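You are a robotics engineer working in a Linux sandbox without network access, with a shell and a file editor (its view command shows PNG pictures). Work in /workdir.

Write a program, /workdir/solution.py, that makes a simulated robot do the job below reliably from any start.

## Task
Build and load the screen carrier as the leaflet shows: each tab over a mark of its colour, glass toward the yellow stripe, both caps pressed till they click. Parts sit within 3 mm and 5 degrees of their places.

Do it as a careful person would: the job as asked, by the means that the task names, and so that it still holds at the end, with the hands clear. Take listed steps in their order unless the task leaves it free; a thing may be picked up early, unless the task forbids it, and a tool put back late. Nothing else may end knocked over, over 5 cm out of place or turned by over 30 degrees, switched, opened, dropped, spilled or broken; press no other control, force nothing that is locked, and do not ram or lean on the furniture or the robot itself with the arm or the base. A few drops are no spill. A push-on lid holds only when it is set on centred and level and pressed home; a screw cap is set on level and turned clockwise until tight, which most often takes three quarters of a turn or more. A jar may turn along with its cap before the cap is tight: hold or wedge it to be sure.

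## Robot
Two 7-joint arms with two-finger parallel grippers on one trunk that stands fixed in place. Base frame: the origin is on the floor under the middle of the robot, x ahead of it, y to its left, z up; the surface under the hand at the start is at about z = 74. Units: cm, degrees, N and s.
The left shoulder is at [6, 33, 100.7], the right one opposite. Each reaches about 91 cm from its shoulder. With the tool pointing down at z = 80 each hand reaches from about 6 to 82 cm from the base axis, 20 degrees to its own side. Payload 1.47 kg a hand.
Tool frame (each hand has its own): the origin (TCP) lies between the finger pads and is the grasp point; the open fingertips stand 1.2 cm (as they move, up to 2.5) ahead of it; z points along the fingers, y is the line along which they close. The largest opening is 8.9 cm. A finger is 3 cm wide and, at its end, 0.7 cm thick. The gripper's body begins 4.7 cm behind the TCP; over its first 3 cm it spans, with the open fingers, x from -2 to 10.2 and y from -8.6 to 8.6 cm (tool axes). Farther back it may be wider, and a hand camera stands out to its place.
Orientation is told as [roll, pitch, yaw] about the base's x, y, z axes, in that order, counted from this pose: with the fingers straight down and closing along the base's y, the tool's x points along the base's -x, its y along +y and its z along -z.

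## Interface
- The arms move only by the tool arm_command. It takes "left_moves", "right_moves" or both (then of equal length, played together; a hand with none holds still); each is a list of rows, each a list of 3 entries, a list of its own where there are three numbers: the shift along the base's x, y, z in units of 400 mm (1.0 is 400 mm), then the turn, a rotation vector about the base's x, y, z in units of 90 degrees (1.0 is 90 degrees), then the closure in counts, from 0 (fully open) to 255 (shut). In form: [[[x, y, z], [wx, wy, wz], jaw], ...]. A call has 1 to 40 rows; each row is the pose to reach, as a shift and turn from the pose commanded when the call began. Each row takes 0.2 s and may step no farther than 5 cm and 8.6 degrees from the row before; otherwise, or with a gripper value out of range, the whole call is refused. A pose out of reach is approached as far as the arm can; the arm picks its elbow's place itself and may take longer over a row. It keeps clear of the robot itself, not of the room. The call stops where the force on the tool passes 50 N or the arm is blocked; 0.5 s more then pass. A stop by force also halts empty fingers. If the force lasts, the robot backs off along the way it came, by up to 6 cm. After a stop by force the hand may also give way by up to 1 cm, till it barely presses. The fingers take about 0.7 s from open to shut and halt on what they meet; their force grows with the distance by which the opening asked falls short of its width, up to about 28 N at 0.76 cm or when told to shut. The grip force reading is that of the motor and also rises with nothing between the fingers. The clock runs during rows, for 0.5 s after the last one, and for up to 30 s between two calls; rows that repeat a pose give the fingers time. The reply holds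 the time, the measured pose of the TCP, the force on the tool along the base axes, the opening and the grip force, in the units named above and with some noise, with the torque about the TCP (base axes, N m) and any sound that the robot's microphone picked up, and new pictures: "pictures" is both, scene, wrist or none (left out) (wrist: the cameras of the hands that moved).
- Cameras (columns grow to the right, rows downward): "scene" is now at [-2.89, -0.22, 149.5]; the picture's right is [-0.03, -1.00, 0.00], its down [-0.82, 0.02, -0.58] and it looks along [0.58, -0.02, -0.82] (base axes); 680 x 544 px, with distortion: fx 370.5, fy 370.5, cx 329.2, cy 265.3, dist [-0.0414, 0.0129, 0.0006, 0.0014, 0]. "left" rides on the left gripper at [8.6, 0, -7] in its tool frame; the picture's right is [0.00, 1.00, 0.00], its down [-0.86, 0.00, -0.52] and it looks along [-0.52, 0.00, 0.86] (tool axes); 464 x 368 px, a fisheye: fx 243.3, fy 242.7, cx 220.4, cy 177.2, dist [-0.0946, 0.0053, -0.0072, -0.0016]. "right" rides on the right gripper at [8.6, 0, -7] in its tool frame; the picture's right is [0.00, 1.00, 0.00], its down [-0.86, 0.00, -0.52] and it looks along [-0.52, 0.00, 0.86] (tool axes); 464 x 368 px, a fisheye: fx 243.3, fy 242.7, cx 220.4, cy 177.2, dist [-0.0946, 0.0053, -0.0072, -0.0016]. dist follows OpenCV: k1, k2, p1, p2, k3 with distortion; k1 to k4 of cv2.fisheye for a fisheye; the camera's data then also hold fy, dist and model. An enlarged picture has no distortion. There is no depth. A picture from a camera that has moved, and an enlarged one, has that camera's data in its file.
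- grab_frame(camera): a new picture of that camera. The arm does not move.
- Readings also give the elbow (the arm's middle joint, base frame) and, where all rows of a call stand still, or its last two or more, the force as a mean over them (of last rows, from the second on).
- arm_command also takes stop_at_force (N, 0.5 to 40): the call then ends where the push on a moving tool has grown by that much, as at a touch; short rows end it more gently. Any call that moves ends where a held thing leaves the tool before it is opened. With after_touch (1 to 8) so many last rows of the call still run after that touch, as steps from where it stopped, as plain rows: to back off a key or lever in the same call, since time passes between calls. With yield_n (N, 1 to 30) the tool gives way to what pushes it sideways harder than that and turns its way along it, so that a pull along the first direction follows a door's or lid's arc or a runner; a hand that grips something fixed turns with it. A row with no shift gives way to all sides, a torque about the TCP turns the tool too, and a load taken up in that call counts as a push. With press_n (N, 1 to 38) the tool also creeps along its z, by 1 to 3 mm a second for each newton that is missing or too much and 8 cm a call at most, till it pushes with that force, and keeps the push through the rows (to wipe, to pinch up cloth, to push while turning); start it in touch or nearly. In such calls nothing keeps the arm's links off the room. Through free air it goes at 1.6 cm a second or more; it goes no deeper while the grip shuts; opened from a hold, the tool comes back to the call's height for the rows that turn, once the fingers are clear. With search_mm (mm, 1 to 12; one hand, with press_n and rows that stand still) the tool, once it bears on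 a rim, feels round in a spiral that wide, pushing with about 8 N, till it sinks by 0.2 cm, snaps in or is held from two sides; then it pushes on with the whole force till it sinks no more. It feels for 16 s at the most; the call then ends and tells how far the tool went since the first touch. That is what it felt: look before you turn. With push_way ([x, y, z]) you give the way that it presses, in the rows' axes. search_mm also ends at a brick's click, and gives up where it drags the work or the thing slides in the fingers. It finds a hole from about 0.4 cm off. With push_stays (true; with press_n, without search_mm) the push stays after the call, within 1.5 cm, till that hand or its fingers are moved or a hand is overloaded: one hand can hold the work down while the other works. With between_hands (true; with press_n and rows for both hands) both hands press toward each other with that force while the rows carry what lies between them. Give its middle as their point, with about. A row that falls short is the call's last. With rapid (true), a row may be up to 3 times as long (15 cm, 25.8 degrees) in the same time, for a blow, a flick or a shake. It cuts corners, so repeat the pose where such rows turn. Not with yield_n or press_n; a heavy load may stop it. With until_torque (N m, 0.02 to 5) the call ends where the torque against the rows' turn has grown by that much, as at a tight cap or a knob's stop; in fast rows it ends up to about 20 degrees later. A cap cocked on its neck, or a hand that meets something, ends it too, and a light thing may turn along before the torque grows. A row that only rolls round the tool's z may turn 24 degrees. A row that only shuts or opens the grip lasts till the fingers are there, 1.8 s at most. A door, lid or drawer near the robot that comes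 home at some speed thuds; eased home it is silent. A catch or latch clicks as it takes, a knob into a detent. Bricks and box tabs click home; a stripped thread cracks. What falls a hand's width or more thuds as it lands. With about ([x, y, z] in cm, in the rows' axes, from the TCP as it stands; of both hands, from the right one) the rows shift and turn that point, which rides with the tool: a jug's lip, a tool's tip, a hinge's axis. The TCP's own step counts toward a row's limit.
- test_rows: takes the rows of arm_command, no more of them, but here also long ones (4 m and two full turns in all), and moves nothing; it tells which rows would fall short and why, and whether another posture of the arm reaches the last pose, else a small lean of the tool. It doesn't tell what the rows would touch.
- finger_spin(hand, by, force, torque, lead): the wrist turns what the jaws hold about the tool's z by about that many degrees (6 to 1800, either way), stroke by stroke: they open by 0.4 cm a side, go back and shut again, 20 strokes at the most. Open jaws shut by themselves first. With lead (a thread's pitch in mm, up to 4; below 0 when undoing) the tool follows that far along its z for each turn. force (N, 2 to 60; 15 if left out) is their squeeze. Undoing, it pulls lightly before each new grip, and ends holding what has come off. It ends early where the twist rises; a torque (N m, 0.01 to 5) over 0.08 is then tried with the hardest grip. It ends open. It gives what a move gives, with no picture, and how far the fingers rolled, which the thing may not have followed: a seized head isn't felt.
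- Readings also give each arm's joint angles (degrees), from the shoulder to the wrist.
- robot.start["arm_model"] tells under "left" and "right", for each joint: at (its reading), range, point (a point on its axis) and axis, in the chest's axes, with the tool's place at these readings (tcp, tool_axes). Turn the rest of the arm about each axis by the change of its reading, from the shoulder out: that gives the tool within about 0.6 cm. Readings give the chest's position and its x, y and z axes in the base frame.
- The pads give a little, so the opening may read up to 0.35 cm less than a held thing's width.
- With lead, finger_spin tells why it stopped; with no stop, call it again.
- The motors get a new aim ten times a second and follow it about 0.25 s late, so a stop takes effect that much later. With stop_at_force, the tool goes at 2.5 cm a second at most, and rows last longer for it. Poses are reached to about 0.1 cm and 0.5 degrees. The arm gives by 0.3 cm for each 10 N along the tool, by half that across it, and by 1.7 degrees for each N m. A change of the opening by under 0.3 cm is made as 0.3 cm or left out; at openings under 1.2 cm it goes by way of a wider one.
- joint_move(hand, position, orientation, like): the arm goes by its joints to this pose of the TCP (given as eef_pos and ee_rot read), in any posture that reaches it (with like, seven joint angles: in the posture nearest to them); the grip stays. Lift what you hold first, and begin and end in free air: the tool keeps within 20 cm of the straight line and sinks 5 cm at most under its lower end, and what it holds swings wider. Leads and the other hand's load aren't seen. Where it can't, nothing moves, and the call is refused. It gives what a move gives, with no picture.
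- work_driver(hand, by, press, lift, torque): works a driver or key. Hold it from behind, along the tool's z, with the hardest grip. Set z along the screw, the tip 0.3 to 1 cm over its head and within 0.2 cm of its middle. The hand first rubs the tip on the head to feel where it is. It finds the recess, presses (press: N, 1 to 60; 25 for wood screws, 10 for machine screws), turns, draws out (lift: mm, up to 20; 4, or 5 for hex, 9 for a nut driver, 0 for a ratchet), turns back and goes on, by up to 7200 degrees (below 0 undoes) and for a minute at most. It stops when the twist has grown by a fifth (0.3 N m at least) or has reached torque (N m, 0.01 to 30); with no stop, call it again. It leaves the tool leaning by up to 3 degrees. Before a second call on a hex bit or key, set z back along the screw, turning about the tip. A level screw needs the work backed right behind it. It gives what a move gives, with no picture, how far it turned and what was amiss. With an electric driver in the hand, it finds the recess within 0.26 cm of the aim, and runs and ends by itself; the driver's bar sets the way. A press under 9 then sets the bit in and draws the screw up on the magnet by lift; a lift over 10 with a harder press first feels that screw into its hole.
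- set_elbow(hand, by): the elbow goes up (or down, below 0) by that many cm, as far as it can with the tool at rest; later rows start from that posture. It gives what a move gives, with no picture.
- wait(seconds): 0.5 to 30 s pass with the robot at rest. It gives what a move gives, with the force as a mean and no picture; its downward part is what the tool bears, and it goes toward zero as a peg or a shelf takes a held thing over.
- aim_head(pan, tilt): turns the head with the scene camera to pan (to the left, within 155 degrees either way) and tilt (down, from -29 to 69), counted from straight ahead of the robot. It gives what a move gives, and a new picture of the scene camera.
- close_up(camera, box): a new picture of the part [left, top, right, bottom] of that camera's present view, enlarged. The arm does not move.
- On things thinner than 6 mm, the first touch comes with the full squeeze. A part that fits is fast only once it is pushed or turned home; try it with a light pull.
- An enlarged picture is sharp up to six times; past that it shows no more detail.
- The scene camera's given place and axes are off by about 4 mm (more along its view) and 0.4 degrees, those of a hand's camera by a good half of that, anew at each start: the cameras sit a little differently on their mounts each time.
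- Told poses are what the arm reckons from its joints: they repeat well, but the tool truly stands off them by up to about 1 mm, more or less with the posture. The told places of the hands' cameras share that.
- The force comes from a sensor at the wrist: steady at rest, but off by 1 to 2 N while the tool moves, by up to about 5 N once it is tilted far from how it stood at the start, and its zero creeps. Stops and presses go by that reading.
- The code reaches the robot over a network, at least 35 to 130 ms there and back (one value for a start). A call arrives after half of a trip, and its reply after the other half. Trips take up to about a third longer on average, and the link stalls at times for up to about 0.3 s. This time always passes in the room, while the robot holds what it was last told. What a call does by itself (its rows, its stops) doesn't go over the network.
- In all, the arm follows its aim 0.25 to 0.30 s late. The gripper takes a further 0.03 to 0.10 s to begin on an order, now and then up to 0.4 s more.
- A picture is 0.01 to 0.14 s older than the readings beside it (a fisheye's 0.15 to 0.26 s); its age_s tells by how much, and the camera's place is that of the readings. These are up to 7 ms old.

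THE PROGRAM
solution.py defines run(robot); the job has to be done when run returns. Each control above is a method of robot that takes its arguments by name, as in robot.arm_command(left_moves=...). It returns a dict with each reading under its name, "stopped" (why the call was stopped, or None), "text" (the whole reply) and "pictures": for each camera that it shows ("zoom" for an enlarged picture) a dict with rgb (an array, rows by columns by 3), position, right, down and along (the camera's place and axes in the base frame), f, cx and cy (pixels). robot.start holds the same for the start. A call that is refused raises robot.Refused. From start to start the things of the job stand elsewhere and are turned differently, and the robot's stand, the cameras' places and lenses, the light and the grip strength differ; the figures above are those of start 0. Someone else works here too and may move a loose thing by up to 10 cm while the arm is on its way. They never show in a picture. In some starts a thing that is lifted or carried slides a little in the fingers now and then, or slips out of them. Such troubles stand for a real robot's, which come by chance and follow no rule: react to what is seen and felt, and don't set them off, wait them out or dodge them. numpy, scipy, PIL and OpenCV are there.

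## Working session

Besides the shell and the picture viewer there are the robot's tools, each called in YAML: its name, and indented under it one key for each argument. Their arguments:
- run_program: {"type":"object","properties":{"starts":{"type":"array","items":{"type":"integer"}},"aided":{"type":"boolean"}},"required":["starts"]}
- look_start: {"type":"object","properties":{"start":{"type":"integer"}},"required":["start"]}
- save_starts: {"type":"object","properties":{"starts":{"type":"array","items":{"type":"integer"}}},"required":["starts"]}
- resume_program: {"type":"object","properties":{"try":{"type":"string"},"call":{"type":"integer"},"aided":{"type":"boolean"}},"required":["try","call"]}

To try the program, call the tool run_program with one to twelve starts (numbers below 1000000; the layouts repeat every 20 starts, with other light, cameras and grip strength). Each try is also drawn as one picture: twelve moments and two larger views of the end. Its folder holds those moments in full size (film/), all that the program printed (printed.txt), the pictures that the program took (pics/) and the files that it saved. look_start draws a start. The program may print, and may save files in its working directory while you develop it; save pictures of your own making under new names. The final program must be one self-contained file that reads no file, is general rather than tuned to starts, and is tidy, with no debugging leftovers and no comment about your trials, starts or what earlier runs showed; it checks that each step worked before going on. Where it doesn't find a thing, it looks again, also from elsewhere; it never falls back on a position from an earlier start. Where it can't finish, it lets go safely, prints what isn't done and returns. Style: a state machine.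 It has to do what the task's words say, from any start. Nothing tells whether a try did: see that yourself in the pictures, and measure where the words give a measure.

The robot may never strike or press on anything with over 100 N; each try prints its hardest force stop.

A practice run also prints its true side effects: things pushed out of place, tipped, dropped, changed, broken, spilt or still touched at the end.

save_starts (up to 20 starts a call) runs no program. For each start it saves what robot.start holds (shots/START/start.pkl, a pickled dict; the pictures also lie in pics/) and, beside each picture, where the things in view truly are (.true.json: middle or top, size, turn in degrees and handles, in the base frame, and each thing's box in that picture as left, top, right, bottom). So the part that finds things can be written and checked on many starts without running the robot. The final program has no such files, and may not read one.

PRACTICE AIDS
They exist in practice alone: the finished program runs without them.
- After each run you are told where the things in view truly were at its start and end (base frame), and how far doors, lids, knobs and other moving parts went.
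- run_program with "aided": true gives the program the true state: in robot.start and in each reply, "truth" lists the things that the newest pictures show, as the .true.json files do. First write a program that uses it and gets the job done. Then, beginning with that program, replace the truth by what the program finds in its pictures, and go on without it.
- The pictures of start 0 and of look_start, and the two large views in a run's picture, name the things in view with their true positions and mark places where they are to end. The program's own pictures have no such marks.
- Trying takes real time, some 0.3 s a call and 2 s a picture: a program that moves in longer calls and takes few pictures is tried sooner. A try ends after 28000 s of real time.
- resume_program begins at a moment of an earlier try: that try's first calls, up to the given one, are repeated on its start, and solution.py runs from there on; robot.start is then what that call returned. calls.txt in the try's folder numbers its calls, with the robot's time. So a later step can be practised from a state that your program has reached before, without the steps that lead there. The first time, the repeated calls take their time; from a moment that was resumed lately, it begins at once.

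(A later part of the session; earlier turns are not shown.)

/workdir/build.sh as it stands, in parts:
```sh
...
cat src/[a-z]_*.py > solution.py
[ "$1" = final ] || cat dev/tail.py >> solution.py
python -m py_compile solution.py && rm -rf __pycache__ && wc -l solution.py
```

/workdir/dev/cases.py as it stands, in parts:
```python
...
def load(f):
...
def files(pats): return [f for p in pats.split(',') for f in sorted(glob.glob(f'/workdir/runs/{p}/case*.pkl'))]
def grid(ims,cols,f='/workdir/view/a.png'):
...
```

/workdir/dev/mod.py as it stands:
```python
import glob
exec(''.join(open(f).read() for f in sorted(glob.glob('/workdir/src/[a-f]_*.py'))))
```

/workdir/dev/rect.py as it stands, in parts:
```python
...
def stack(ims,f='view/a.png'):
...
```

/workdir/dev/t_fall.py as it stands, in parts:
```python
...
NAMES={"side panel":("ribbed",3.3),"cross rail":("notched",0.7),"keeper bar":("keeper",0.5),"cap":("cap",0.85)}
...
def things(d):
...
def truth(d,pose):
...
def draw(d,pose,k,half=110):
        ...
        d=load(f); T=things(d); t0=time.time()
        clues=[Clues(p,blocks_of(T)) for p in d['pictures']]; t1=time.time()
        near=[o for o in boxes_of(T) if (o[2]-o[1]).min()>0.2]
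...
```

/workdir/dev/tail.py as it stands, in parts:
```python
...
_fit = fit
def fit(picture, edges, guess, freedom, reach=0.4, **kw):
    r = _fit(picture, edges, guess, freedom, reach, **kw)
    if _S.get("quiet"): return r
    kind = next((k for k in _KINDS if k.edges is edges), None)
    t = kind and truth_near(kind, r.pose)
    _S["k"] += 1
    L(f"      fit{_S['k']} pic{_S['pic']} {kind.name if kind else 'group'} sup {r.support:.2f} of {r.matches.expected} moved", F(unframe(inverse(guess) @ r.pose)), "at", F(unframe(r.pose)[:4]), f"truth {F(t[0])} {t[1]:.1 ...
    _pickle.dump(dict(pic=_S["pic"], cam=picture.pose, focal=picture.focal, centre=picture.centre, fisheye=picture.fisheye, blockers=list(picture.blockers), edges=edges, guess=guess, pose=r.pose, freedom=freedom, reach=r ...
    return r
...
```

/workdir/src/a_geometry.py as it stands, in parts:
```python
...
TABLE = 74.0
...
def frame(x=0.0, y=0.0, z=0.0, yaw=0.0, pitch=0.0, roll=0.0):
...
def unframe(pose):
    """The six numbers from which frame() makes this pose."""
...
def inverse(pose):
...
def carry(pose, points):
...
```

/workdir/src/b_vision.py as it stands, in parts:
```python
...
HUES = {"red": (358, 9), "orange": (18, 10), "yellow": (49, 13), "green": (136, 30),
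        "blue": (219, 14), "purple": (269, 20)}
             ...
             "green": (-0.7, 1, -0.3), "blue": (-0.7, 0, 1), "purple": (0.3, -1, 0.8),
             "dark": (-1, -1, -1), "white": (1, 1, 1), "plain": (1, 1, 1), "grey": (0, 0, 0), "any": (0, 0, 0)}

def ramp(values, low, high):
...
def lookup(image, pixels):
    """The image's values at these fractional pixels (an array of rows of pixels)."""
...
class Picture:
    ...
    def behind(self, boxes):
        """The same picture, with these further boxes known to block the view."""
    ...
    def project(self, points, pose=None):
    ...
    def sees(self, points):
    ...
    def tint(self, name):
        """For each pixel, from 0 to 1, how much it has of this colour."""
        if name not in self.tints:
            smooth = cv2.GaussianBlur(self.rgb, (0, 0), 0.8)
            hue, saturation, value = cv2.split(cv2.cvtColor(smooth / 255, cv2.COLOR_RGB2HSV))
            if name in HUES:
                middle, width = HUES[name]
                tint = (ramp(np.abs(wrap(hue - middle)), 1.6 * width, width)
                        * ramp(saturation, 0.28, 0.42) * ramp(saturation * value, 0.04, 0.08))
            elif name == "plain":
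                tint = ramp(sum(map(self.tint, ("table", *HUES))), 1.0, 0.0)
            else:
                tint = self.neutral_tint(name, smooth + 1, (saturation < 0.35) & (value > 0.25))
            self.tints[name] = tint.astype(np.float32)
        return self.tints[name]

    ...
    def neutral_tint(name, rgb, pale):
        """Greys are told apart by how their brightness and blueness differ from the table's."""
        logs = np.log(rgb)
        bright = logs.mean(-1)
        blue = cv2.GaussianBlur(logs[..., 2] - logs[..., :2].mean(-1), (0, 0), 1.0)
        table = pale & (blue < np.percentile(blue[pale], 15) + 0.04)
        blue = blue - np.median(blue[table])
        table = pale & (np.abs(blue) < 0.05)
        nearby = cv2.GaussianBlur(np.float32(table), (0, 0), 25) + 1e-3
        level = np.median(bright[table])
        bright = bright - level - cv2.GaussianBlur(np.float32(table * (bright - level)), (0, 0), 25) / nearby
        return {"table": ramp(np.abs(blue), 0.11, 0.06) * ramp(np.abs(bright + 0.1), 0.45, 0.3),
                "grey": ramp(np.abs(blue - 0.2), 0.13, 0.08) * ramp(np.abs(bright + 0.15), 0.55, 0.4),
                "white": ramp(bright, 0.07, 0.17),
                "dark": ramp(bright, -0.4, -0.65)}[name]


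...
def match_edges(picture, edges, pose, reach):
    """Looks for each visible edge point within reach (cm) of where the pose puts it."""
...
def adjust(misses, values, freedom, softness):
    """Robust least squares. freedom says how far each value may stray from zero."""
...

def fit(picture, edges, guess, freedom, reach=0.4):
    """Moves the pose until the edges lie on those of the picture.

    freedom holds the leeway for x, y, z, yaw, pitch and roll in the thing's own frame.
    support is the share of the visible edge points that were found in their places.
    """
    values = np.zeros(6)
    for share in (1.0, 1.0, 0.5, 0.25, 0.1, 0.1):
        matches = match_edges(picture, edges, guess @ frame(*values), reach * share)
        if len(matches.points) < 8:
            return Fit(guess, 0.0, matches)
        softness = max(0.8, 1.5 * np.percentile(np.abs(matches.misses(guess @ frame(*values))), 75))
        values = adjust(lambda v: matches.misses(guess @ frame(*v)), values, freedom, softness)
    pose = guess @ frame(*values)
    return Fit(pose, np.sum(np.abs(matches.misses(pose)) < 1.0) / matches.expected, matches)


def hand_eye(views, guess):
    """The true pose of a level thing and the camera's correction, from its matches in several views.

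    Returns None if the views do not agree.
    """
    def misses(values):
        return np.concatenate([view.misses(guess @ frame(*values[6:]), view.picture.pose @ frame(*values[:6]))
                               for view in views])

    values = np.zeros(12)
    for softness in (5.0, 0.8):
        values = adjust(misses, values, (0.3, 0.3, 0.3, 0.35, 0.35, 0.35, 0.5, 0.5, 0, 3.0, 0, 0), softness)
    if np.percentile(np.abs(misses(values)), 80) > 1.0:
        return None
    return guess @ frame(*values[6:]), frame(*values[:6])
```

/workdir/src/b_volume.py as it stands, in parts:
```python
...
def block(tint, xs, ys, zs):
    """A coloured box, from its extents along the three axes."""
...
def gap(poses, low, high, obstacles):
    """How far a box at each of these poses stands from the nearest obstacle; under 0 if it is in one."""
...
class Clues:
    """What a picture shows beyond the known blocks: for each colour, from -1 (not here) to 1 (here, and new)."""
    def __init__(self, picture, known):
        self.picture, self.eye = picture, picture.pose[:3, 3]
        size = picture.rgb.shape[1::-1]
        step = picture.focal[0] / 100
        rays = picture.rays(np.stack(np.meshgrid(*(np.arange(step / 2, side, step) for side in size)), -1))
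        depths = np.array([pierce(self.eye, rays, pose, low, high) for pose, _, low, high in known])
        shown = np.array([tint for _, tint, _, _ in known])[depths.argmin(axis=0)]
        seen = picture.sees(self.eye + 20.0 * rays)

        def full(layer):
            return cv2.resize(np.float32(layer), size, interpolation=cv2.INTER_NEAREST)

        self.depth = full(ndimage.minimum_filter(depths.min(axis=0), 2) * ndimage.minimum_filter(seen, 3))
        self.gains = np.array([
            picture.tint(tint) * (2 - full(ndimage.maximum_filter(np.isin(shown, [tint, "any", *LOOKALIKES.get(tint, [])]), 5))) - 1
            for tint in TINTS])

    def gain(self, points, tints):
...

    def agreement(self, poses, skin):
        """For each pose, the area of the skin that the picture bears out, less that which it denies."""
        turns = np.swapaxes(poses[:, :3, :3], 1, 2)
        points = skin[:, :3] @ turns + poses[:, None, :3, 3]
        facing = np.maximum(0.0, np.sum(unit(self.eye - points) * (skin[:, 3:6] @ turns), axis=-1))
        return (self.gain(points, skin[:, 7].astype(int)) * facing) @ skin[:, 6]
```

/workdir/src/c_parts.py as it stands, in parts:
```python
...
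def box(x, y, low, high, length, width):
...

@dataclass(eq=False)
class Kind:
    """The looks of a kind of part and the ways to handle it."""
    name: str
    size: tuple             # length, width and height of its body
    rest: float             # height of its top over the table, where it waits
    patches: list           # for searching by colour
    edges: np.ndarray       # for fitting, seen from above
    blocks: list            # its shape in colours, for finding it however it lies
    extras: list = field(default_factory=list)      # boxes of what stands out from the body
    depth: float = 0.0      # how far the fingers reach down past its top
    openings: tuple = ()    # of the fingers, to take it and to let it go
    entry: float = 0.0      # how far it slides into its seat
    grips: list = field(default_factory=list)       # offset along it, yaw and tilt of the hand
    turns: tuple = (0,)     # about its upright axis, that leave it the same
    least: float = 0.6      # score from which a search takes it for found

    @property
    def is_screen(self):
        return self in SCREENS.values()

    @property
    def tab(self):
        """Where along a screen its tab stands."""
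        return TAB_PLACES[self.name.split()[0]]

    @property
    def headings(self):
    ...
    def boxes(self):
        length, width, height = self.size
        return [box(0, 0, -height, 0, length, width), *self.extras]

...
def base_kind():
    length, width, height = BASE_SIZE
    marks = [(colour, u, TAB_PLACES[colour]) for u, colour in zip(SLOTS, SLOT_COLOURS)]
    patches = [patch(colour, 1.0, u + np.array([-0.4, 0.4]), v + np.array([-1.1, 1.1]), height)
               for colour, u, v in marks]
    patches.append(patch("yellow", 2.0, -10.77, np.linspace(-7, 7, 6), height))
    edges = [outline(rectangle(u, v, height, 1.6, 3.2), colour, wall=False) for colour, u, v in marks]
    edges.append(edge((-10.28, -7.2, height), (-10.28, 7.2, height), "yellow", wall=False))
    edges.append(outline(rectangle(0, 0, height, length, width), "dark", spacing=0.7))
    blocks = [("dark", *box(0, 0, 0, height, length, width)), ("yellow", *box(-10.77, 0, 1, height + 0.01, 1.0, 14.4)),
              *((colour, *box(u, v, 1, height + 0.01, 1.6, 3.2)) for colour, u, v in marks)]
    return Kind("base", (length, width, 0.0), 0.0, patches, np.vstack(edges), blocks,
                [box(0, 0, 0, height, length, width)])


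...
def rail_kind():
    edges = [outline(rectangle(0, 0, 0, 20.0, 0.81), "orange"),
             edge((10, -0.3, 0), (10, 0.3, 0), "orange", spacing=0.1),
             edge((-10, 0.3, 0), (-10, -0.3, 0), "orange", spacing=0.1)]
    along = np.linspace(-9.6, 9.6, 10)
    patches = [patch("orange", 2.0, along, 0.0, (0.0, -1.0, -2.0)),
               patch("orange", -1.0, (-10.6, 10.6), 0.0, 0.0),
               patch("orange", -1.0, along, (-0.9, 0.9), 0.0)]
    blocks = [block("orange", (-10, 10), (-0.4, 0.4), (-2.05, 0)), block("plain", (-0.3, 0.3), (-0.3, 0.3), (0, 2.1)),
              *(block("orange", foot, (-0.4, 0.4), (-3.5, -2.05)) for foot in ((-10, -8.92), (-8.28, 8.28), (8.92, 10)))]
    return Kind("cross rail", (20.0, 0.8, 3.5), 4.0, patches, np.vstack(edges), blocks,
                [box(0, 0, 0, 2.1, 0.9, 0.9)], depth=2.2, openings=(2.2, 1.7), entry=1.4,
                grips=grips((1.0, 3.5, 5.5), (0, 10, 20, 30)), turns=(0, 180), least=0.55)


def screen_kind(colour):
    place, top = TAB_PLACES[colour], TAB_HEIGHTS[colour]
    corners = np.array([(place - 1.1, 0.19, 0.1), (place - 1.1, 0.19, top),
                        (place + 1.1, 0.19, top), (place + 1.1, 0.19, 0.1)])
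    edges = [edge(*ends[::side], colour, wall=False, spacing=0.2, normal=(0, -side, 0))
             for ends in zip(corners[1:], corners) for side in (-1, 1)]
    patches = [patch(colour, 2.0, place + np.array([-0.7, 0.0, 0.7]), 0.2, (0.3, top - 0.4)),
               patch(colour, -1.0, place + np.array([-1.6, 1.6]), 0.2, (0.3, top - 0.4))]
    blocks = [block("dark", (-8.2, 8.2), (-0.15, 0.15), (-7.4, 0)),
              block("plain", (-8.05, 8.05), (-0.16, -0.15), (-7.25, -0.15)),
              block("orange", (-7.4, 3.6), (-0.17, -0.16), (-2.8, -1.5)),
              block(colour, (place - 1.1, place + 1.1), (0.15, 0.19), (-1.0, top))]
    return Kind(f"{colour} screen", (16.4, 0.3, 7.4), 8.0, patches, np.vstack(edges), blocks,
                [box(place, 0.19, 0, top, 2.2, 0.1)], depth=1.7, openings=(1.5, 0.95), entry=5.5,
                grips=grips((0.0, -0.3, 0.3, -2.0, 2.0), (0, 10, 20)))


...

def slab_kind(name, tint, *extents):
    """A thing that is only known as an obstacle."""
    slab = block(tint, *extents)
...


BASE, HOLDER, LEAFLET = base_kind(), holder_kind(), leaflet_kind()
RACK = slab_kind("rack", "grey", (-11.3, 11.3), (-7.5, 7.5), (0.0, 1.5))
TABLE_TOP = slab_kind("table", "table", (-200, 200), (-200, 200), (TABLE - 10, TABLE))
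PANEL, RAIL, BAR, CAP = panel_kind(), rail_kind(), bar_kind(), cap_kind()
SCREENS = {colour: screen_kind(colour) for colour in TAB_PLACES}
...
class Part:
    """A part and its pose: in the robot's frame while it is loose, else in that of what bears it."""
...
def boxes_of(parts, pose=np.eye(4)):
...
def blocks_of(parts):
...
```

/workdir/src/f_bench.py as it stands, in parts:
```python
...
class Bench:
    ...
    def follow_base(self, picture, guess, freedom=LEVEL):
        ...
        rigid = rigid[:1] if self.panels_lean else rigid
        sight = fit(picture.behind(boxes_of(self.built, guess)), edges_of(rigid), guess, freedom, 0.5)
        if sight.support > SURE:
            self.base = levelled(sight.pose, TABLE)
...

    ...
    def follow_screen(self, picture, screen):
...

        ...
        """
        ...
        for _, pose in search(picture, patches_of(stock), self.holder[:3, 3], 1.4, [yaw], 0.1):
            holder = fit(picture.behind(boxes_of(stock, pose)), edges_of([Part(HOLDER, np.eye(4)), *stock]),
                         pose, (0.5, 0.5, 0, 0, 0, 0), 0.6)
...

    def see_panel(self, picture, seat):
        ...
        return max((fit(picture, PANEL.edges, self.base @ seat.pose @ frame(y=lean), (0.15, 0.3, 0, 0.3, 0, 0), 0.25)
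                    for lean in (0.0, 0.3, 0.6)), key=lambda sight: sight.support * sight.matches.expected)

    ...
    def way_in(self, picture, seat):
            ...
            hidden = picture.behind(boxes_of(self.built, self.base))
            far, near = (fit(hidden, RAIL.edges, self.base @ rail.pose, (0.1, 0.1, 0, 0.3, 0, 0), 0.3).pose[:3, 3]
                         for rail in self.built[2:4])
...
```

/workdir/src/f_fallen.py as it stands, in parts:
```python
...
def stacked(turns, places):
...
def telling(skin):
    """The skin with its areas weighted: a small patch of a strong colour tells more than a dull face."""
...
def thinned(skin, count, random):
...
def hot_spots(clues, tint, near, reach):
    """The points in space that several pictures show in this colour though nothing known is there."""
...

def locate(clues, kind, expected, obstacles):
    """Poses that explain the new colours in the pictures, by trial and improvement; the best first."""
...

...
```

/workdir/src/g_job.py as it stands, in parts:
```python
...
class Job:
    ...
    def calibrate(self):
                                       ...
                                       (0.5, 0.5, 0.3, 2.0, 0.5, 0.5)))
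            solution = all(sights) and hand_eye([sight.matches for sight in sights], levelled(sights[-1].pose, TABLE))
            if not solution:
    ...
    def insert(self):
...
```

View /workdir/view/a.png

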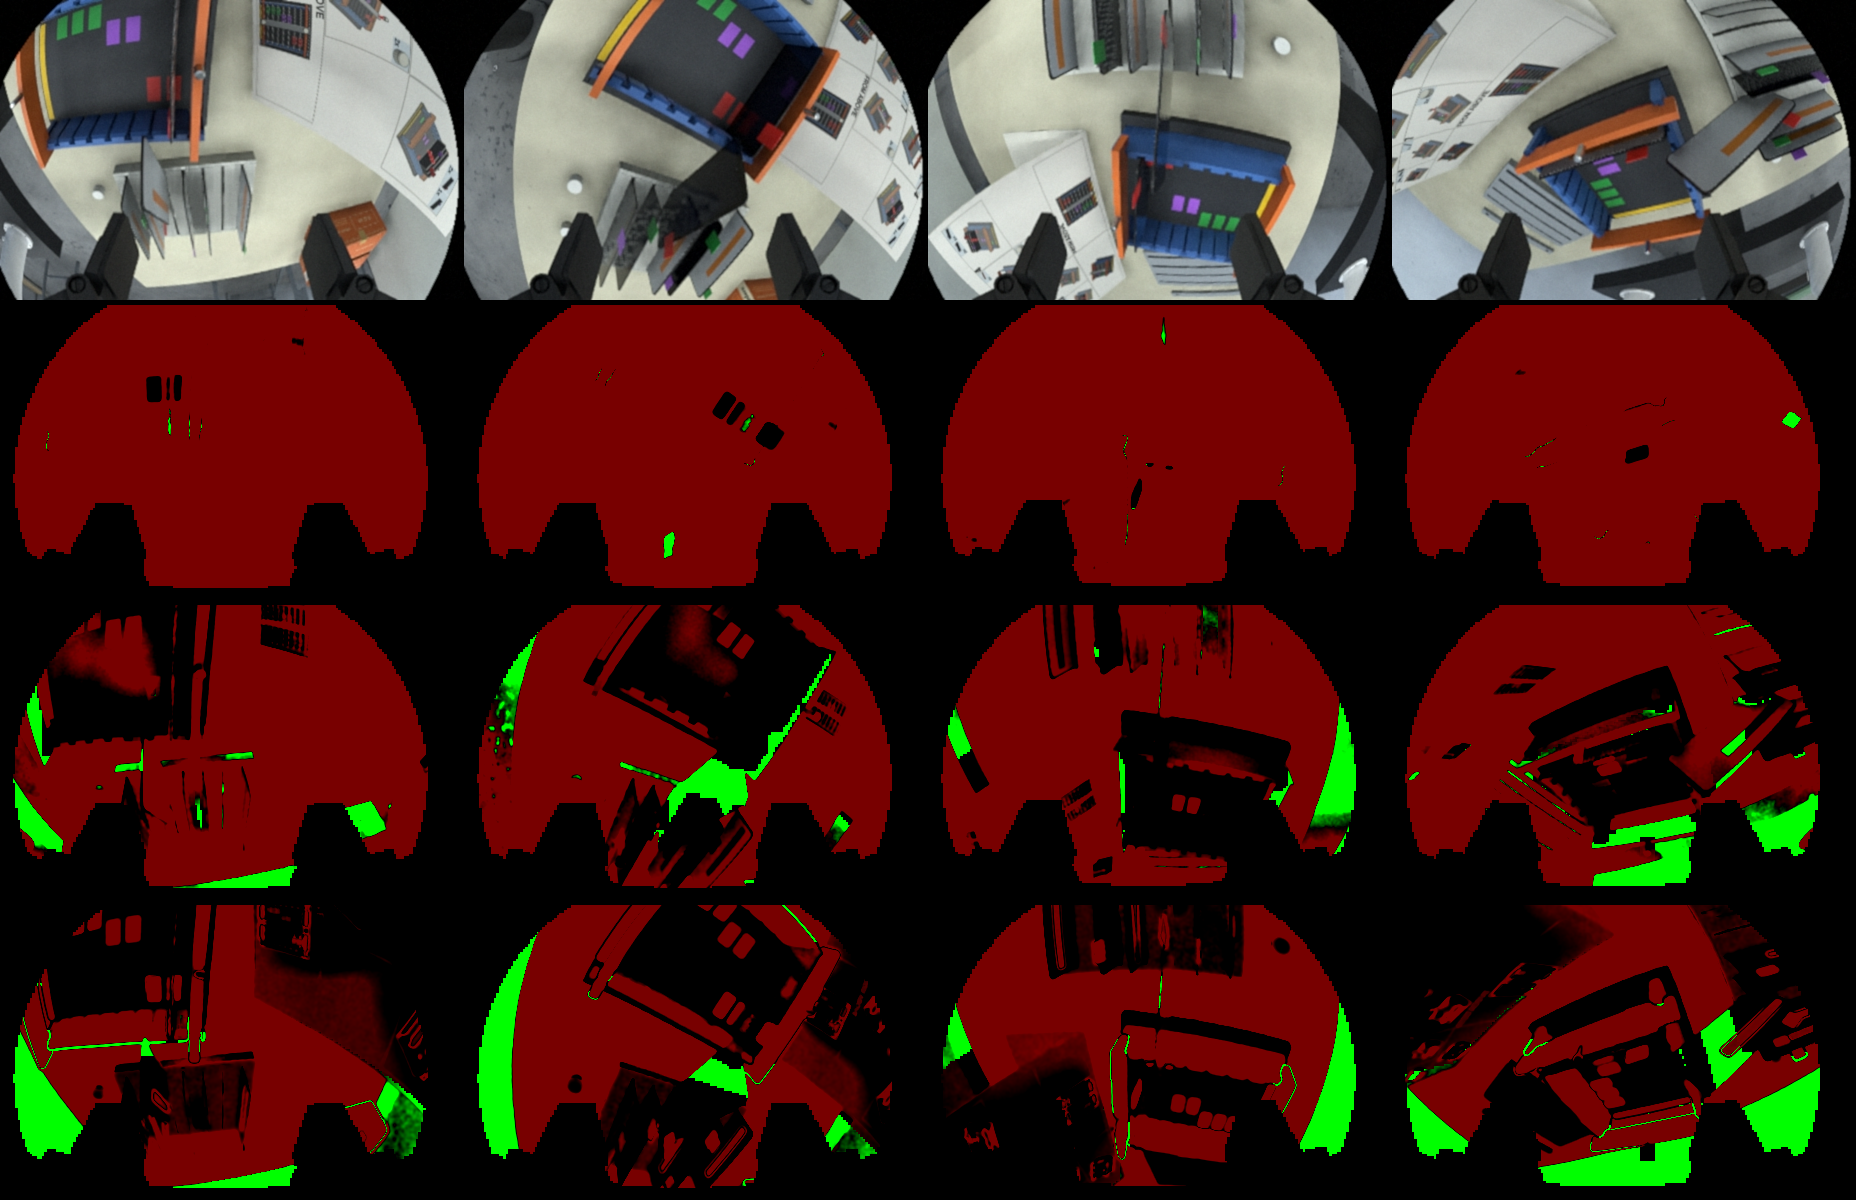

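```bash
cd /workdir && python - <<'E' 2>/dev/null
import sys; sys.path.insert(0,'dev')
from cases import *
for f in files('020_start*,021_start*')[::2]:
    d=load(f); h=d['head']
    s=pickle.load(open('shots/%d/start.pkl'%(int(d['name'].split('_')[1])%20),'rb'))
    out=[]
    p=d['pictures']
    g=np.stack(np.meshgrid(np.arange(20,120,.5),np.arange(-100,100,.5),[TABLE],indexing='ij'),-1)[:,:,0]
    t=np.zeros(g.shape[:2])
    for q in [h,*p]: t+=(lookup(q.tint('table'),q.project(g))>0.8)*q.sees(g)
    m=ndimage.binary_opening(t>0,np.ones((5,5))); lab,n=ndimage.label(m); sz=ndimage.sum(m,lab,range(1,n+1)); m=np.isin(lab,1+np.flatnonzero(sz>600))
    P=g[m]; print(d['name'],P.min(0)[:2],P.max(0)[:2],'base',d['bench'].base[:2,3].round(0),'holder',d['bench'].holder[:2,3].round(0))
E
```

```text
020_0 [ 31. -76.] [105.  65.] base [50. -5.] holder [ 49. -28.]
020_13 [ 27.  -75.5] [98.5 64.5] base [49. -5.] holder [ 40. -29.]
020_2 [ 40.5 -60. ] [114.5  79.5] base [58.  4.] holder [ 60. -18.]
020_6 [ 35.5 -80. ] [110.5  59.5] base [55. -7.] holder [ 60. -34.]
020_9 [ 36.  -64.5] [109.  75.] base [59.  5.] holder [ 59. -20.]
021_1 [ 35.5 -75. ] [109.   64.5] base [59. -8.] holder [ 53. -31.]
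021_15 [ 35.5 -65. ] [108.5  74.5] base [58.  5.] holder [ 57. -19.]
021_18 [ 36. -60.] [109.   79.5] base [54. 10.] holder [ 60. -15.]
021_5 [ 36.  -69.5] [109.   69.5] base [59. -1.] holder [ 62. -28.]
021_9 [ 36. -65.] [109.  75.] base [59.  5.] holder [ 59. -20.]
```

```bash
cd /workdir && python - <<'E'
p='src/b_vision.py'; s=open(p).read()
s=s.replace('''            elif name == "plain":
                tint = ramp(sum(map(self.tint, ("table", *HUES))), 1.0, 0.0)
''','''            elif name == "plain":
                tint = ramp(sum(map(self.tint, ("table", *HUES))), 1.0, 0.0)
            elif name == "black":
                tint = self.tint("dim") * self.tint("plain")
''')
s=s.replace('''        nearby = cv2.GaussianBlur(np.float32(table), (0, 0), 25) + 1e-3
        level = np.median(bright[table])
''','''        level = np.median(bright[table])
        table &= bright > level - 0.55
        nearby = cv2.GaussianBlur(np.float32(table), (0, 0), 25) + 1e-3
''')
s=s.replace('''                "dark": ramp(bright, -0.4, -0.65)}[name]''','''                "dim": ramp(bright, -0.15, -0.4),
                "dark": ramp(bright, -0.4, -0.65)}[name]''')
s=s.replace('''"dark": (-1, -1, -1), "white"''','''"black": (-1, -1, -1), "white"''')
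old=s[s.index('@dataclass\nclass Fit:'):s.index('def hand_eye')]
s=s.replace(old,'''@dataclass
class Fit:
    pose: np.ndarray
    support: float      # the share of the visible edge points that were found in their places
    visible: int
    matches: list


def fit(pictures, edges, guess, freedom, reach=0.4):
    """Moves the pose until the edges lie on those of the pictures.

    freedom holds the leeway for x, y, z, yaw, pitch and roll in the thing's own frame.
    """
    def misses(values):
        return np.concatenate([each.misses(guess @ frame(*values)) for each in matches])

    values = np.zeros(6)
    for share in (1.0, 1.0, 0.5, 0.25, 0.1, 0.1):
        matches = [match_edges(picture, edges, guess @ frame(*values), reach * share) for picture in pictures]
        visible = sum(each.expected for each in matches)
        if len(misses(values)) < 8:
            return Fit(guess, 0.0, visible, matches)
        values = adjust(misses, values, freedom, max(0.8, 1.5 * np.percentile(np.abs(misses(values)), 75)))
    return Fit(guess @ frame(*values), np.sum(np.abs(misses(values)) < 1.0) / visible, visible, matches)


''')
open(p,'w').write(s)

import re
p='src/f_bench.py'; s=open(p).read()
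s=s.replace('fit(picture.behind(boxes_of(self.built, guess)),','fit([picture.behind(boxes_of(self.built, guess))],').replace('fit(picture.behind(boxes_of(stock, pose)),','fit([picture.behind(boxes_of(stock, pose))],')
s=s.replace('fit(picture,','fit([picture],').replace('fit(hidden,','fit([hidden],').replace('sight.matches.expected','sight.visible')
open(p,'w').write(s)
p='src/g_job.py'; s=open(p).read()
s=s.replace('[sight.matches for sight in sights]','[sight.matches[0] for sight in sights]')
open(p,'w').write(s)
p='dev/tail.py'; s=open(p).read()
s=s.replace('r.matches.expected','r.visible').replace('''def fit(picture, edges, guess, freedom, reach=0.4, **kw):
    r = _fit(picture, edges''','''def fit(pictures, edges, guess, freedom, reach=0.4, **kw):
    picture = pictures[0]
    r = _fit(pictures, edges''').replace("if k.edges is edges)","if k.edges is edges or k.__dict__.get('contour') is edges)")
open(p,'w').write(s)

p='src/c_parts.py'; s=open(p).read()
s=s.replace('length, width), "dark", spacing=0.7)','length, width), "black", spacing=0.7)').replace('[("dark", *box','[("black", *box').replace('block("dark"','block("black"')
old=s[s.index('def slab_kind'):s.index('BASE, HOLDER, LEAFLET =')]
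s=s.replace(old,'''def obstacle_kind(name, *blocks):
    """A thing that is only known as an obstacle; its first block encloses it."""
    return Kind(name, (0.0, 0.0, 0.0), 0.0, [], np.zeros((0, 16)), list(blocks), [blocks[0][1:]])


''')
old=s[s.index('RACK = slab'):s.index('PANEL, RAIL, BAR, CAP =')]
s=s.replace(old,'''RACK = obstacle_kind("rack", block("grey", (-11.3, 11.3), (-7.5, 7.5), (0.0, 1.5)))
GROUND = obstacle_kind("table", block("plain", (-200, 200), (-200, 200), (TABLE - 50, TABLE)),
                       block("table", (38, 100), (-59, 59), (TABLE - 50, TABLE + 0.01)))
''')
s=s.replace('''        return [box(0, 0, -height, 0, length, width), *self.extras]''','''        return [box(0, 0, -height, 0, length, width)] * (height > 0) + self.extras''')
open(p,'w').write(s)

p='src/b_volume.py'; s=open(p).read()
s=s.replace('"dark"','"black"').replace('"black": ["plain", "blue"]','"black": ["plain"]')
s=s.replace('''full(ndimage.minimum_filter(depths.min(axis=0), 2) * ndimage.minimum_filter(seen, 3))''','''full(ndimage.minimum_filter(np.where(seen, depths.min(axis=0), 0.0), 2))''')
s=s.replace('''    def agreement(self, poses, skin):
        """For each pose, the area of the skin that the picture bears out, less that which it denies."""''','''    def agreement(self, poses, skin, strictness):
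        """For each pose, the area of the skin that the picture bears out, less that which it denies."""''')
s=s.replace('''        return (self.gain(points, skin[:, 7].astype(int)) * facing) @ skin[:, 6]''','''        return (np.maximum(-strictness, self.gain(points, skin[:, 7].astype(int))) * facing) @ skin[:, 6]''')
open(p,'w').write(s)

p='src/f_fallen.py'; s=open(p).read()
s=s[:s.index('def locate(')]+'''def candidates(clues, kind, expected, obstacles):
    """Poses that explain the new colours in the pictures, found by trial and improvement."""
    random, skin = np.random.default_rng(0), telling(kind.skin)
    strong = [int(tint) for tint in np.unique(skin[:, 7]) if tint < len(HUES)] or [int(skin[0, 7])]
    marks = skin[np.isin(skin[:, 7], strong), :3]

    def merit(poses, count, strictness):
        sample = thinned(skin, count, random)
        return sum(each.agreement(poses, sample, strictness) for each in clues)

    poses = list(expected)
    for tint in strong:
        spots = hot_spots(clues, tint, expected[0][:3, 3], 24.0)
        if len(spots):
            tumbles = Rotation.from_euler("xyz", random.normal(0, (100, 30, 35), (8000, 3)), degrees=True)
            turns = expected[0][:3, :3] @ tumbles.as_matrix()
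            points = random.choice(skin[skin[:, 7] == tint, :3], len(turns))
            seeds = stacked(turns, random.choice(spots, len(turns)) - (turns @ points[..., None])[..., 0])
            poses += list(seeds[np.argsort(-merit(seeds, 60, 0.2))[:60 // len(strong)]])
    for progress in np.linspace(0.0, 1.0, 24):
        count = 1200 // len(poses)
        sizes = 0.1 ** progress * random.uniform(0.0, 1.0, (len(poses) * count, 1))
        sizes[::count] = 0.0
        turns = Rotation.from_rotvec(random.normal(0, (30, 12, 12), (len(sizes), 3)) * sizes, degrees=True).as_matrix()
        pivots = random.choice(marks, len(sizes))
        shifts = pivots - (turns @ pivots[..., None])[..., 0] + random.normal(0, 1.0, pivots.shape) * sizes
        trials = np.repeat(poses, count, axis=0) @ stacked(turns, shifts)
        overlap = np.maximum(0.0, -gap(trials, *kind.boxes[0], obstacles) - 0.25)
        scores = merit(trials, int(120 + 240 * progress), 0.2 + 0.5 * progress) - (1 + 3 * progress) * overlap
        scores, trials = scores.reshape(-1, count), trials.reshape(-1, count, 4, 4)
        kept = np.argsort(-scores.max(axis=1))[:int(60 - 52 * progress)]
        poses = trials[kept, scores.argmax(axis=1)[kept]]
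    return list(poses)


def locate(pictures, kind, expected, things):
    """How a part lies that is none of the known things; None if the pictures don't show it.

    expected holds poses that it may have, the one in which it was last seen first.
    """
    clues, obstacles = [Clues(picture, blocks_of(things)) for picture in pictures], boxes_of(things)
    sights = []
    for pose in candidates(clues, kind, expected, obstacles) + expected:
        hidden = [picture.behind(obstacles + boxes_of([Part(kind, pose)])) for picture in pictures]
        sight = fit(hidden, kind.contour, pose, (0.3, 0.3, 0.3, 2.0, 2.0, 4.0), 0.3)
        colours = sum(each.agreement(sight.pose[None], telling(kind.skin), 0.5)[0] for each in clues)
        sights.append((colours, sight))
    return sights


'''
open(p,'w').write(s)
p='dev/t_fall.py'; s=open(p).read()
s=s.replace('TABLE_TOP','GROUND')
s=s[:s.index("        clues=[Clues")]+'''        S=locate(d['pictures'],d['kind'],[d['last_seen'],d['part'][1],d['bench'].base@d['seat'][1]],T)
        S.sort(key=lambda s:-(s[0]+10*s[1].support)); poses=[s.pose for _,s in S]
        U=[]
        for c,x in S:
            if all(np.abs(x.pose-y.pose).max()>0.15 for _,y in U): U.append((c,x))
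        print(d['name'],d['kind'].name,f'{time.time()-t0:.0f}s tilt',truth(d,poses[0])[2],' | '.join(f'{c:.1f} s{x.support:.2f}/{x.visible} e{truth(d,x.pose)[0]:.2f} {truth(d,x.pose)[1]:.0f}' for c,x in U[:3]),flush=True)
        ims.append(draw(d,poses[0],2))
    grid(ims,4,sys.argv[2] if len(sys.argv)>2 else '/workdir/view/a.png')
'''
open(p,'w').write(s)
E
export OMP_NUM_THREADS=1 OPENBLAS_NUM_THREADS=1; (python dev/t_fall.py '020_start*' view/b.png > /tmp/b.txt 2>&1 &  python dev/t_fall.py '021_start*'; wait; cat /tmp/b.txt)
```

```text
021_0 green screen 13s tilt 89 12.7 s0.65/980 e0.17 -0 | -2.8 s0.30/303 e8.37 88 | -2.4 s0.17/451 e2.47 -2
021_1 red screen 12s tilt 0 5.3 s0.72/548 e0.19 -2 | 2.5 s0.18/443 e1.71 -8 | -2.4 s0.17/343 e22.99 -4
021_13 purple screen 13s tilt 73 6.3 s0.76/374 e0.19 0 | 6.1 s0.21/379 e2.64 19 | -2.5 s0.19/343 e13.37 69
021_15 purple screen 13s tilt 24 3.3 s0.75/431 e0.31 0 | -2.9 s0.25/506 e13.65 21 | -2.5 s0.12/526 e2.35 -1
021_17 green screen 12s tilt 37 7.3 s0.73/200 e0.23 -1 | 7.4 s0.69/240 e0.13 -3 | -2.7 s0.18/553 e15.55 34
021_18 green screen 12s tilt 0 6.5 s0.71/695 e0.06 -1 | 5.5 s0.46/716 e1.02 -8 | 1.4 s0.16/449 e1.61 -1
021_2 purple screen 11s tilt 5 2.6 s0.73/504 e0.27 1 | 2.5 s0.34/523 e1.27 -21 | 2.7 s0.30/501 e1.77 -24
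021_5 red screen 12s tilt 30 1.2 s0.40/748 e1.34 7 | 0.0 s0.44/39 e12.62 -61 | -0.1 s0.40/84 e11.44 -60
021_6 red screen 12s tilt 43 6.0 s0.72/376 e0.18 1 | -0.9 s0.21/236 e26.85 -6 | -2.6 s0.16/549 e0.81 39
021_9 green screen 12s tilt 0 1.7 s0.23/442 e13.49 -139 | 1.5 s0.24/456 e14.03 -119 | 1.7 s0.21/313 e13.75 -138
020_0 cross rail 12s tilt 90 15.8 s0.78/456 e1.96 5 | -0.5 s0.05/285 e4.67 89 | -2.8 s0.08/449 e13.06 88
020_1 side panel 13s tilt 92 18.3 s0.89/442 e0.13 -0 | -5.7 s0.06/806 e3.84 1 | -6.9 s0.07/278 e14.19 92
020_13 side panel 13s tilt 89 25.4 s0.82/557 e0.37 -2 | 25.4 s0.79/561 e0.43 -2 | -0.3 s0.05/654 e10.37 85
020_15 side panel 12s tilt 85 18.5 s0.85/510 e0.12 0 | 16.8 s0.68/404 e3.51 2 | 16.6 s0.66/401 e3.24 -0
020_2 side panel 12s tilt 90 25.2 s0.84/440 e0.16 -4 | -4.7 s0.08/426 e14.16 90 | -5.0 s0.05/538 e14.85 89
020_5 side panel 12s tilt 90 24.9 s0.98/483 e0.06 0 | 5.9 s0.08/779 e3.70 90 | -3.7 s0.11/281 e4.00 -0
020_6 side panel 12s tilt 90 25.7 s0.95/564 e0.28 -2 | -3.6 s0.06/466 e13.98 88 | -4.9 s0.06/476 e19.99 88
020_8 side panel 12s tilt 90 25.7 s0.90/501 e0.12 0 | -5.0 s0.14/230 e17.16 4 | -7.1 s0.03/693 e11.17 88
020_9 cross rail 11s tilt 90 17.1 s0.81/431 e2.03 4 | 16.8 s0.81/411 e2.02 11 | 17.1 s0.71/360 e2.00 -1
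```

```bash
cd /workdir && python -c "
from PIL import Image
im=Image.open('view/b.png'); o=Image.new('RGB',(1320,440)); o.paste(im.crop((0,0,440,440)),(0,0)); o.paste(im.crop((0,880,440,1320)),(440,0)); o.paste(im.crop((880,0,1320,440)),(880,0)); o.save('view/b2.png')"
```

```text
(no output)
```

View /workdir/view/b2.png

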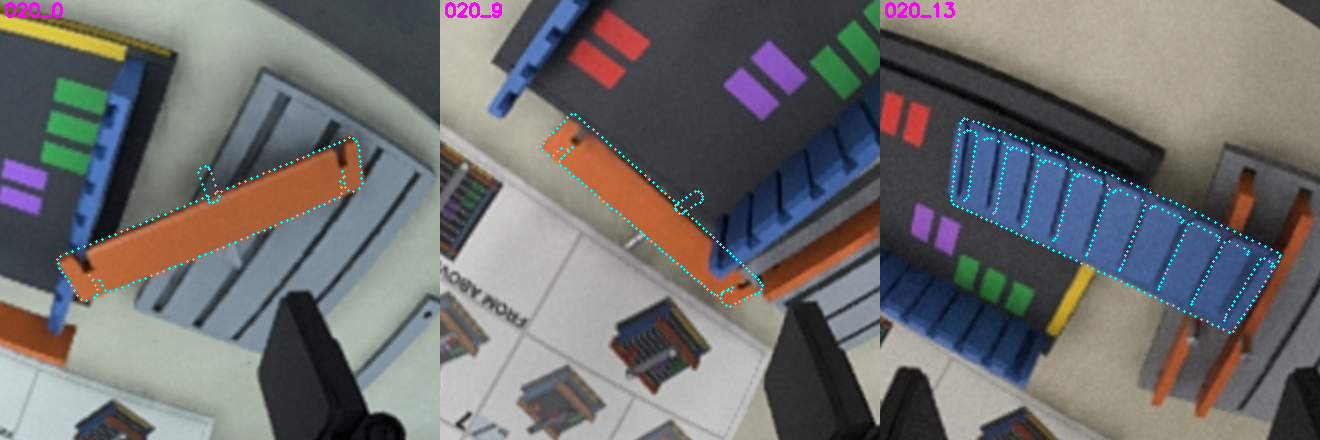

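```bash
cd /workdir && python - <<'E'
p='src/f_fallen.py'; s=open(p).read()
s=s[:s.index('def candidates(')]+'''def about(pivots, turns):
    return stacked(turns, pivots - (turns @ pivots[..., None])[..., 0])


def candidates(clues, kind, expected, obstacles, random):
    """Poses that explain the new colours in the pictures, found by trial and improvement."""
    skin, quarter_turns = telling(kind.skin), Rotation.create_group("O").as_matrix()
    marks = skin[skin[:, 7] == skin[-1, 7], :3]

    def merit(poses, count, strictness):
        sample = thinned(skin, count, random)
        return sum(each.agreement(poses, sample, strictness) for each in clues)

    poses = list(expected)
    for tint in {skin[-1, 7], skin[:, 7].min()}:
        spots = hot_spots(clues, int(tint), expected[0][:3, 3], 24.0)
        if len(spots):
            tumbles = Rotation.from_euler("xyz", random.normal(0, (100, 30, 35), (8000, 3)), degrees=True)
            turns = expected[0][:3, :3] @ tumbles.as_matrix()
            points = random.choice(skin[skin[:, 7] == tint, :3], len(turns))
            seeds = stacked(turns, random.choice(spots, len(turns)) - (turns @ points[..., None])[..., 0])
            poses += list(seeds[np.argsort(-merit(seeds, 60, 0.2))[:40 if tint == skin[-1, 7] else 15]])
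    for progress in np.linspace(0.0, 1.0, 24):
        count = 1200 // len(poses)
        sizes = 0.1 ** progress * random.uniform(0.0, 1.0, (len(poses) * count, 1))
        sizes[::count] = 0.0
        turns = Rotation.from_rotvec(random.normal(0, (30, 15, 15), (len(sizes), 3)) * sizes, degrees=True)
        moves = about(random.choice(marks, len(sizes)), turns.as_matrix())
        moves[:, :3, 3] += random.normal(0, 1.0, (len(sizes), 3)) * sizes
        moves[1::count] = about(marks.mean(axis=0), random.choice(quarter_turns, len(poses)))
        trials = np.repeat(poses, count, axis=0) @ moves
        overlap = np.maximum(0.0, -gap(trials, *kind.boxes[0], obstacles) - 0.25)
        scores = merit(trials, int(120 + 240 * progress), 0.2 + 0.5 * progress) - (1 + 3 * progress) * overlap
        scores, trials = scores.reshape(-1, count), trials.reshape(-1, count, 4, 4)
        poses, scores = trials[np.arange(len(poses)), scores.argmax(axis=1)], scores.max(axis=1)
        poses = distinct(poses[np.argsort(-scores)], kind, 0.8)[:int(60 - 50 * progress)]
    return poses


def mismatch(kind, one, other):
    """How far a part's corners lie apart between two poses, at the most."""
    corners = np.array(list(itertools.product(*np.transpose(kind.boxes[0]))))
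    return np.linalg.norm(carry(one, corners) - carry(other, corners), axis=1).max()


def distinct(poses, kind, apart):
    kept = []
    for pose in poses:
        if all(mismatch(kind, pose, other) > apart for other in kept):
            kept.append(pose)
    return kept


def flipped(kind, pose):
    """The poses in which a part fills the same room."""
    middle = frame(z=-kind.size[2] / 2)
    return [pose @ middle @ frame(0, 0, 0, *turn) @ inverse(middle) for turn in np.eye(4, 3, -1) * 180]


def see_body(pictures, kind, guess, obstacles=(), leeway=1.0):
    hidden = [picture.behind([*obstacles, *boxes_of([Part(kind, guess)])]) for picture in pictures]
    return fit(hidden, kind.contour, guess, leeway * np.array([0.3, 0.3, 0.3, 2.0, 2.0, 4.0]), 0.3 * leeway)


def locate(pictures, kind, expected, things, random):
    """How a part lies that is none of the known things; None if the pictures don't show it.

    expected holds poses that it may have, the one in which it was last seen first.
    """
    clues, obstacles = [Clues(picture, blocks_of(things)) for picture in pictures], boxes_of(things)

    def judged(pose):
        sight = see_body(pictures, kind, see_body(pictures, kind, pose, obstacles, 2.0).pose, obstacles)
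        colours = sum(each.agreement(sight.pose[None], telling(kind.skin), 0.5)[0] for each in clues)
        return colours, sight

    sights = [judged(pose) for pose in candidates(clues, kind, expected, obstacles, random) + expected]
    best = max(sights, key=lambda s: s[0] + 10 * s[1].support)[1].pose
    if kind in (PANEL, RAIL):
        sights = [judged(pose) for pose in flipped(kind, best)]
    return sights


'''
open(p,'w').write(s)
p='src/c_parts.py'; s=open(p).read()
s=s.replace('''    blocks = [block("orange", (-10, 10), (-0.4, 0.4), (-2.05, 0)), block("plain", (-0.3, 0.3), (-0.3, 0.3), (0, 2.1)),''','''    blocks = [block("plain", (-0.3, 0.3), (-0.3, 0.3), (0, 2.1)), block("orange", (-10, 10), (-0.4, 0.4), (-2.05, 0)),''')
s=s.replace("its shape in colours, for finding it however it lies","its shape in colours, the most telling last, for finding it however it lies")
open(p,'w').write(s)
p='dev/t_fall.py'; s=open(p).read()
s=s.replace("d['seat'][1]],T)","d['seat'][1]],[t for t in T if np.linalg.norm((t.pose-d['last_seen'])[:2,3])<45 or t.kind is GROUND],np.random.default_rng(int(sys.argv[3])))")
open(p,'w').write(s)
E
export OMP_NUM_THREADS=1 OPENBLAS_NUM_THREADS=1; (python dev/t_fall.py '020_start*' view/b.png 1 > /tmp/b.txt 2>&1 &  python dev/t_fall.py '021_start*' view/a.png 1; wait; cat /tmp/b.txt)
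```

```text
021_0 green screen 13s tilt 89 12.8 s0.64/1134 e0.15 0 | -1.5 s0.22/372 e1.55 -5 | -1.3 s0.15/282 e11.24 -34
021_1 red screen 12s tilt 0 5.3 s0.72/685 e0.18 -2 | 1.3 s0.22/489 e3.24 -99 | 1.2 s0.20/399 e6.90 -76
021_13 purple screen 15s tilt 73 6.3 s0.76/446 e0.21 1 | 6.5 s0.26/389 e1.01 -10 | 4.3 s0.26/297 e1.88 3
021_15 purple screen 14s tilt 24 3.3 s0.74/451 e0.36 0 | 1.1 s0.33/89 e36.61 -114 | 1.9 s0.24/537 e4.20 -38
021_17 green screen 14s tilt 37 7.2 s0.74/403 e0.13 1 | 7.3 s0.49/256 e0.81 -6 | 6.5 s0.30/408 e0.71 -27
021_18 green screen 14s tilt 0 6.5 s0.72/837 e0.08 -1 | 2.7 s0.29/601 e1.17 -9 | 3.2 s0.20/823 e0.95 -20
021_2 purple screen 14s tilt 5 2.6 s0.73/550 e0.26 1 | 2.3 s0.41/661 e1.30 -21 | 1.8 s0.37/478 e1.31 -27
021_5 red screen 14s tilt 30 0.4 s0.43/557 e2.86 -6 | 0.0 s0.40/96 e11.98 -65 | 0.0 s0.38/202 e15.83 -144
021_6 red screen 14s tilt 43 6.0 s0.72/375 e0.18 1 | 2.7 s0.31/453 e2.21 -49 | 2.7 s0.28/457 e1.98 -50
021_9 green screen 15s tilt 66 0.6 s0.54/483 e0.13 1 | 2.5 s0.16/481 e16.07 -120 | 1.6 s0.24/665 e13.45 -99
020_0 cross rail 15s tilt 90 16.2 s0.81/534 e0.14 -5 | 16.2 s0.81/534 e0.14 -5 | 15.8 s0.73/495 e1.97 5
020_1 side panel 17s tilt 92 18.3 s0.88/524 e0.13 -0 | 17.9 s0.87/524 e0.13 4 | 18.2 s0.31/920 e0.16 4
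020_13 side panel 17s tilt 89 25.3 s0.82/526 e0.36 -2 | 25.5 s0.75/1006 e0.15 -2 | 25.2 s0.77/517 e0.25 -2
020_15 side panel 17s tilt 85 18.5 s0.84/564 e0.15 -10 | 18.4 s0.85/564 e0.15 -0 | 16.4 s0.24/1086 e0.95 -18
020_2 side panel 16s tilt 90 25.4 s0.89/984 e0.18 -5 | 25.7 s0.76/495 e0.31 -2 | 25.5 s0.77/516 e0.31 3
020_5 side panel 19s tilt 90 24.8 s0.96/561 e0.08 1 | 24.6 s0.96/561 e0.07 -0 | 24.6 s0.33/1049 e0.41 -5
020_6 side panel 18s tilt 90 25.7 s0.98/562 e0.28 2 | 25.7 s0.95/564 e0.28 -2 | 25.2 s0.44/1040 e0.54 -7
020_8 side panel 17s tilt 90 25.9 s0.90/540 e0.11 -0 | 25.7 s0.90/540 e0.11 0 | 25.3 s0.31/930 e0.28 9
020_9 cross rail 13s tilt 90 17.2 s0.91/374 e0.06 -12 | 17.4 s0.88/495 e0.11 -9 | 16.7 s0.75/484 e2.01 12
```

```bash
cd /workdir && cat > dev/t_one.py <<'E'
import sys; sys.path.insert(0,'/workdir/dev')
from t_fall import *
d=load(files(sys.argv[1])[0]); T=things(d)
S=locate(d['pictures'],d['kind'],[d['last_seen'],d['part'][1],d['bench'].base@d['seat'][1]],T,np.random.default_rng(int(sys.argv[2])))
S.sort(key=lambda s:-(s[0]+(s[1].support-.4)*s[1].visible/25))
for c,x in S[:3]: print(round(c,1),round(x.support,2),x.visible,unframe(x.pose).round(1),np.round(truth(d,x.pose),1), gap(x.pose,*d['kind'].boxes[0],boxes_of(T)).round(2))
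print('last',unframe(d['last_seen']).round(1))
print([t for t in d['truth'][max(d['truth'])] if NAMES[d['kind'].name][0] in t['name']])
grid([draw(d,S[0][1].pose,k) for k in range(4)],4)
E
python dev/t_one.py 021_start5 2
```

```text
0.4 0.42 557 [ 62.  -19.6  86.8  75.1 -35.1  10. ] [ 2.9 -6.3 30. ] -0.08
0.4 0.4 234 [ 61.3 -32.1  81.1 -94.6 -28.1 173.4] [  12.9 -121.2   30. ] -0.17
0.5 0.28 227 [ 61.  -33.   77.3 -98.1  18.9 174.5] [  16.1 -130.3   30. ] -0.4
last [ 61.9 -10.9  94.   79.3   0.1   0.3]
[{'name': 'red-tabbed screen', 'centre': [60.1, -18.0, 82.3], 'size': [16.4, 0.3, 9.1], 'yaw': -97.0, 'tilt': 30, 'foot_top_z': [74.3, 90.3]}, {'name': 'red-tabbed screen', 'centre': [65.6, -2.8, 80.1], 'size': [16.4, 0.3, 9.1], 'yaw': -103.0, 'tilt': 0, 'foot_top_z': [75.6, 84.7]}]
```

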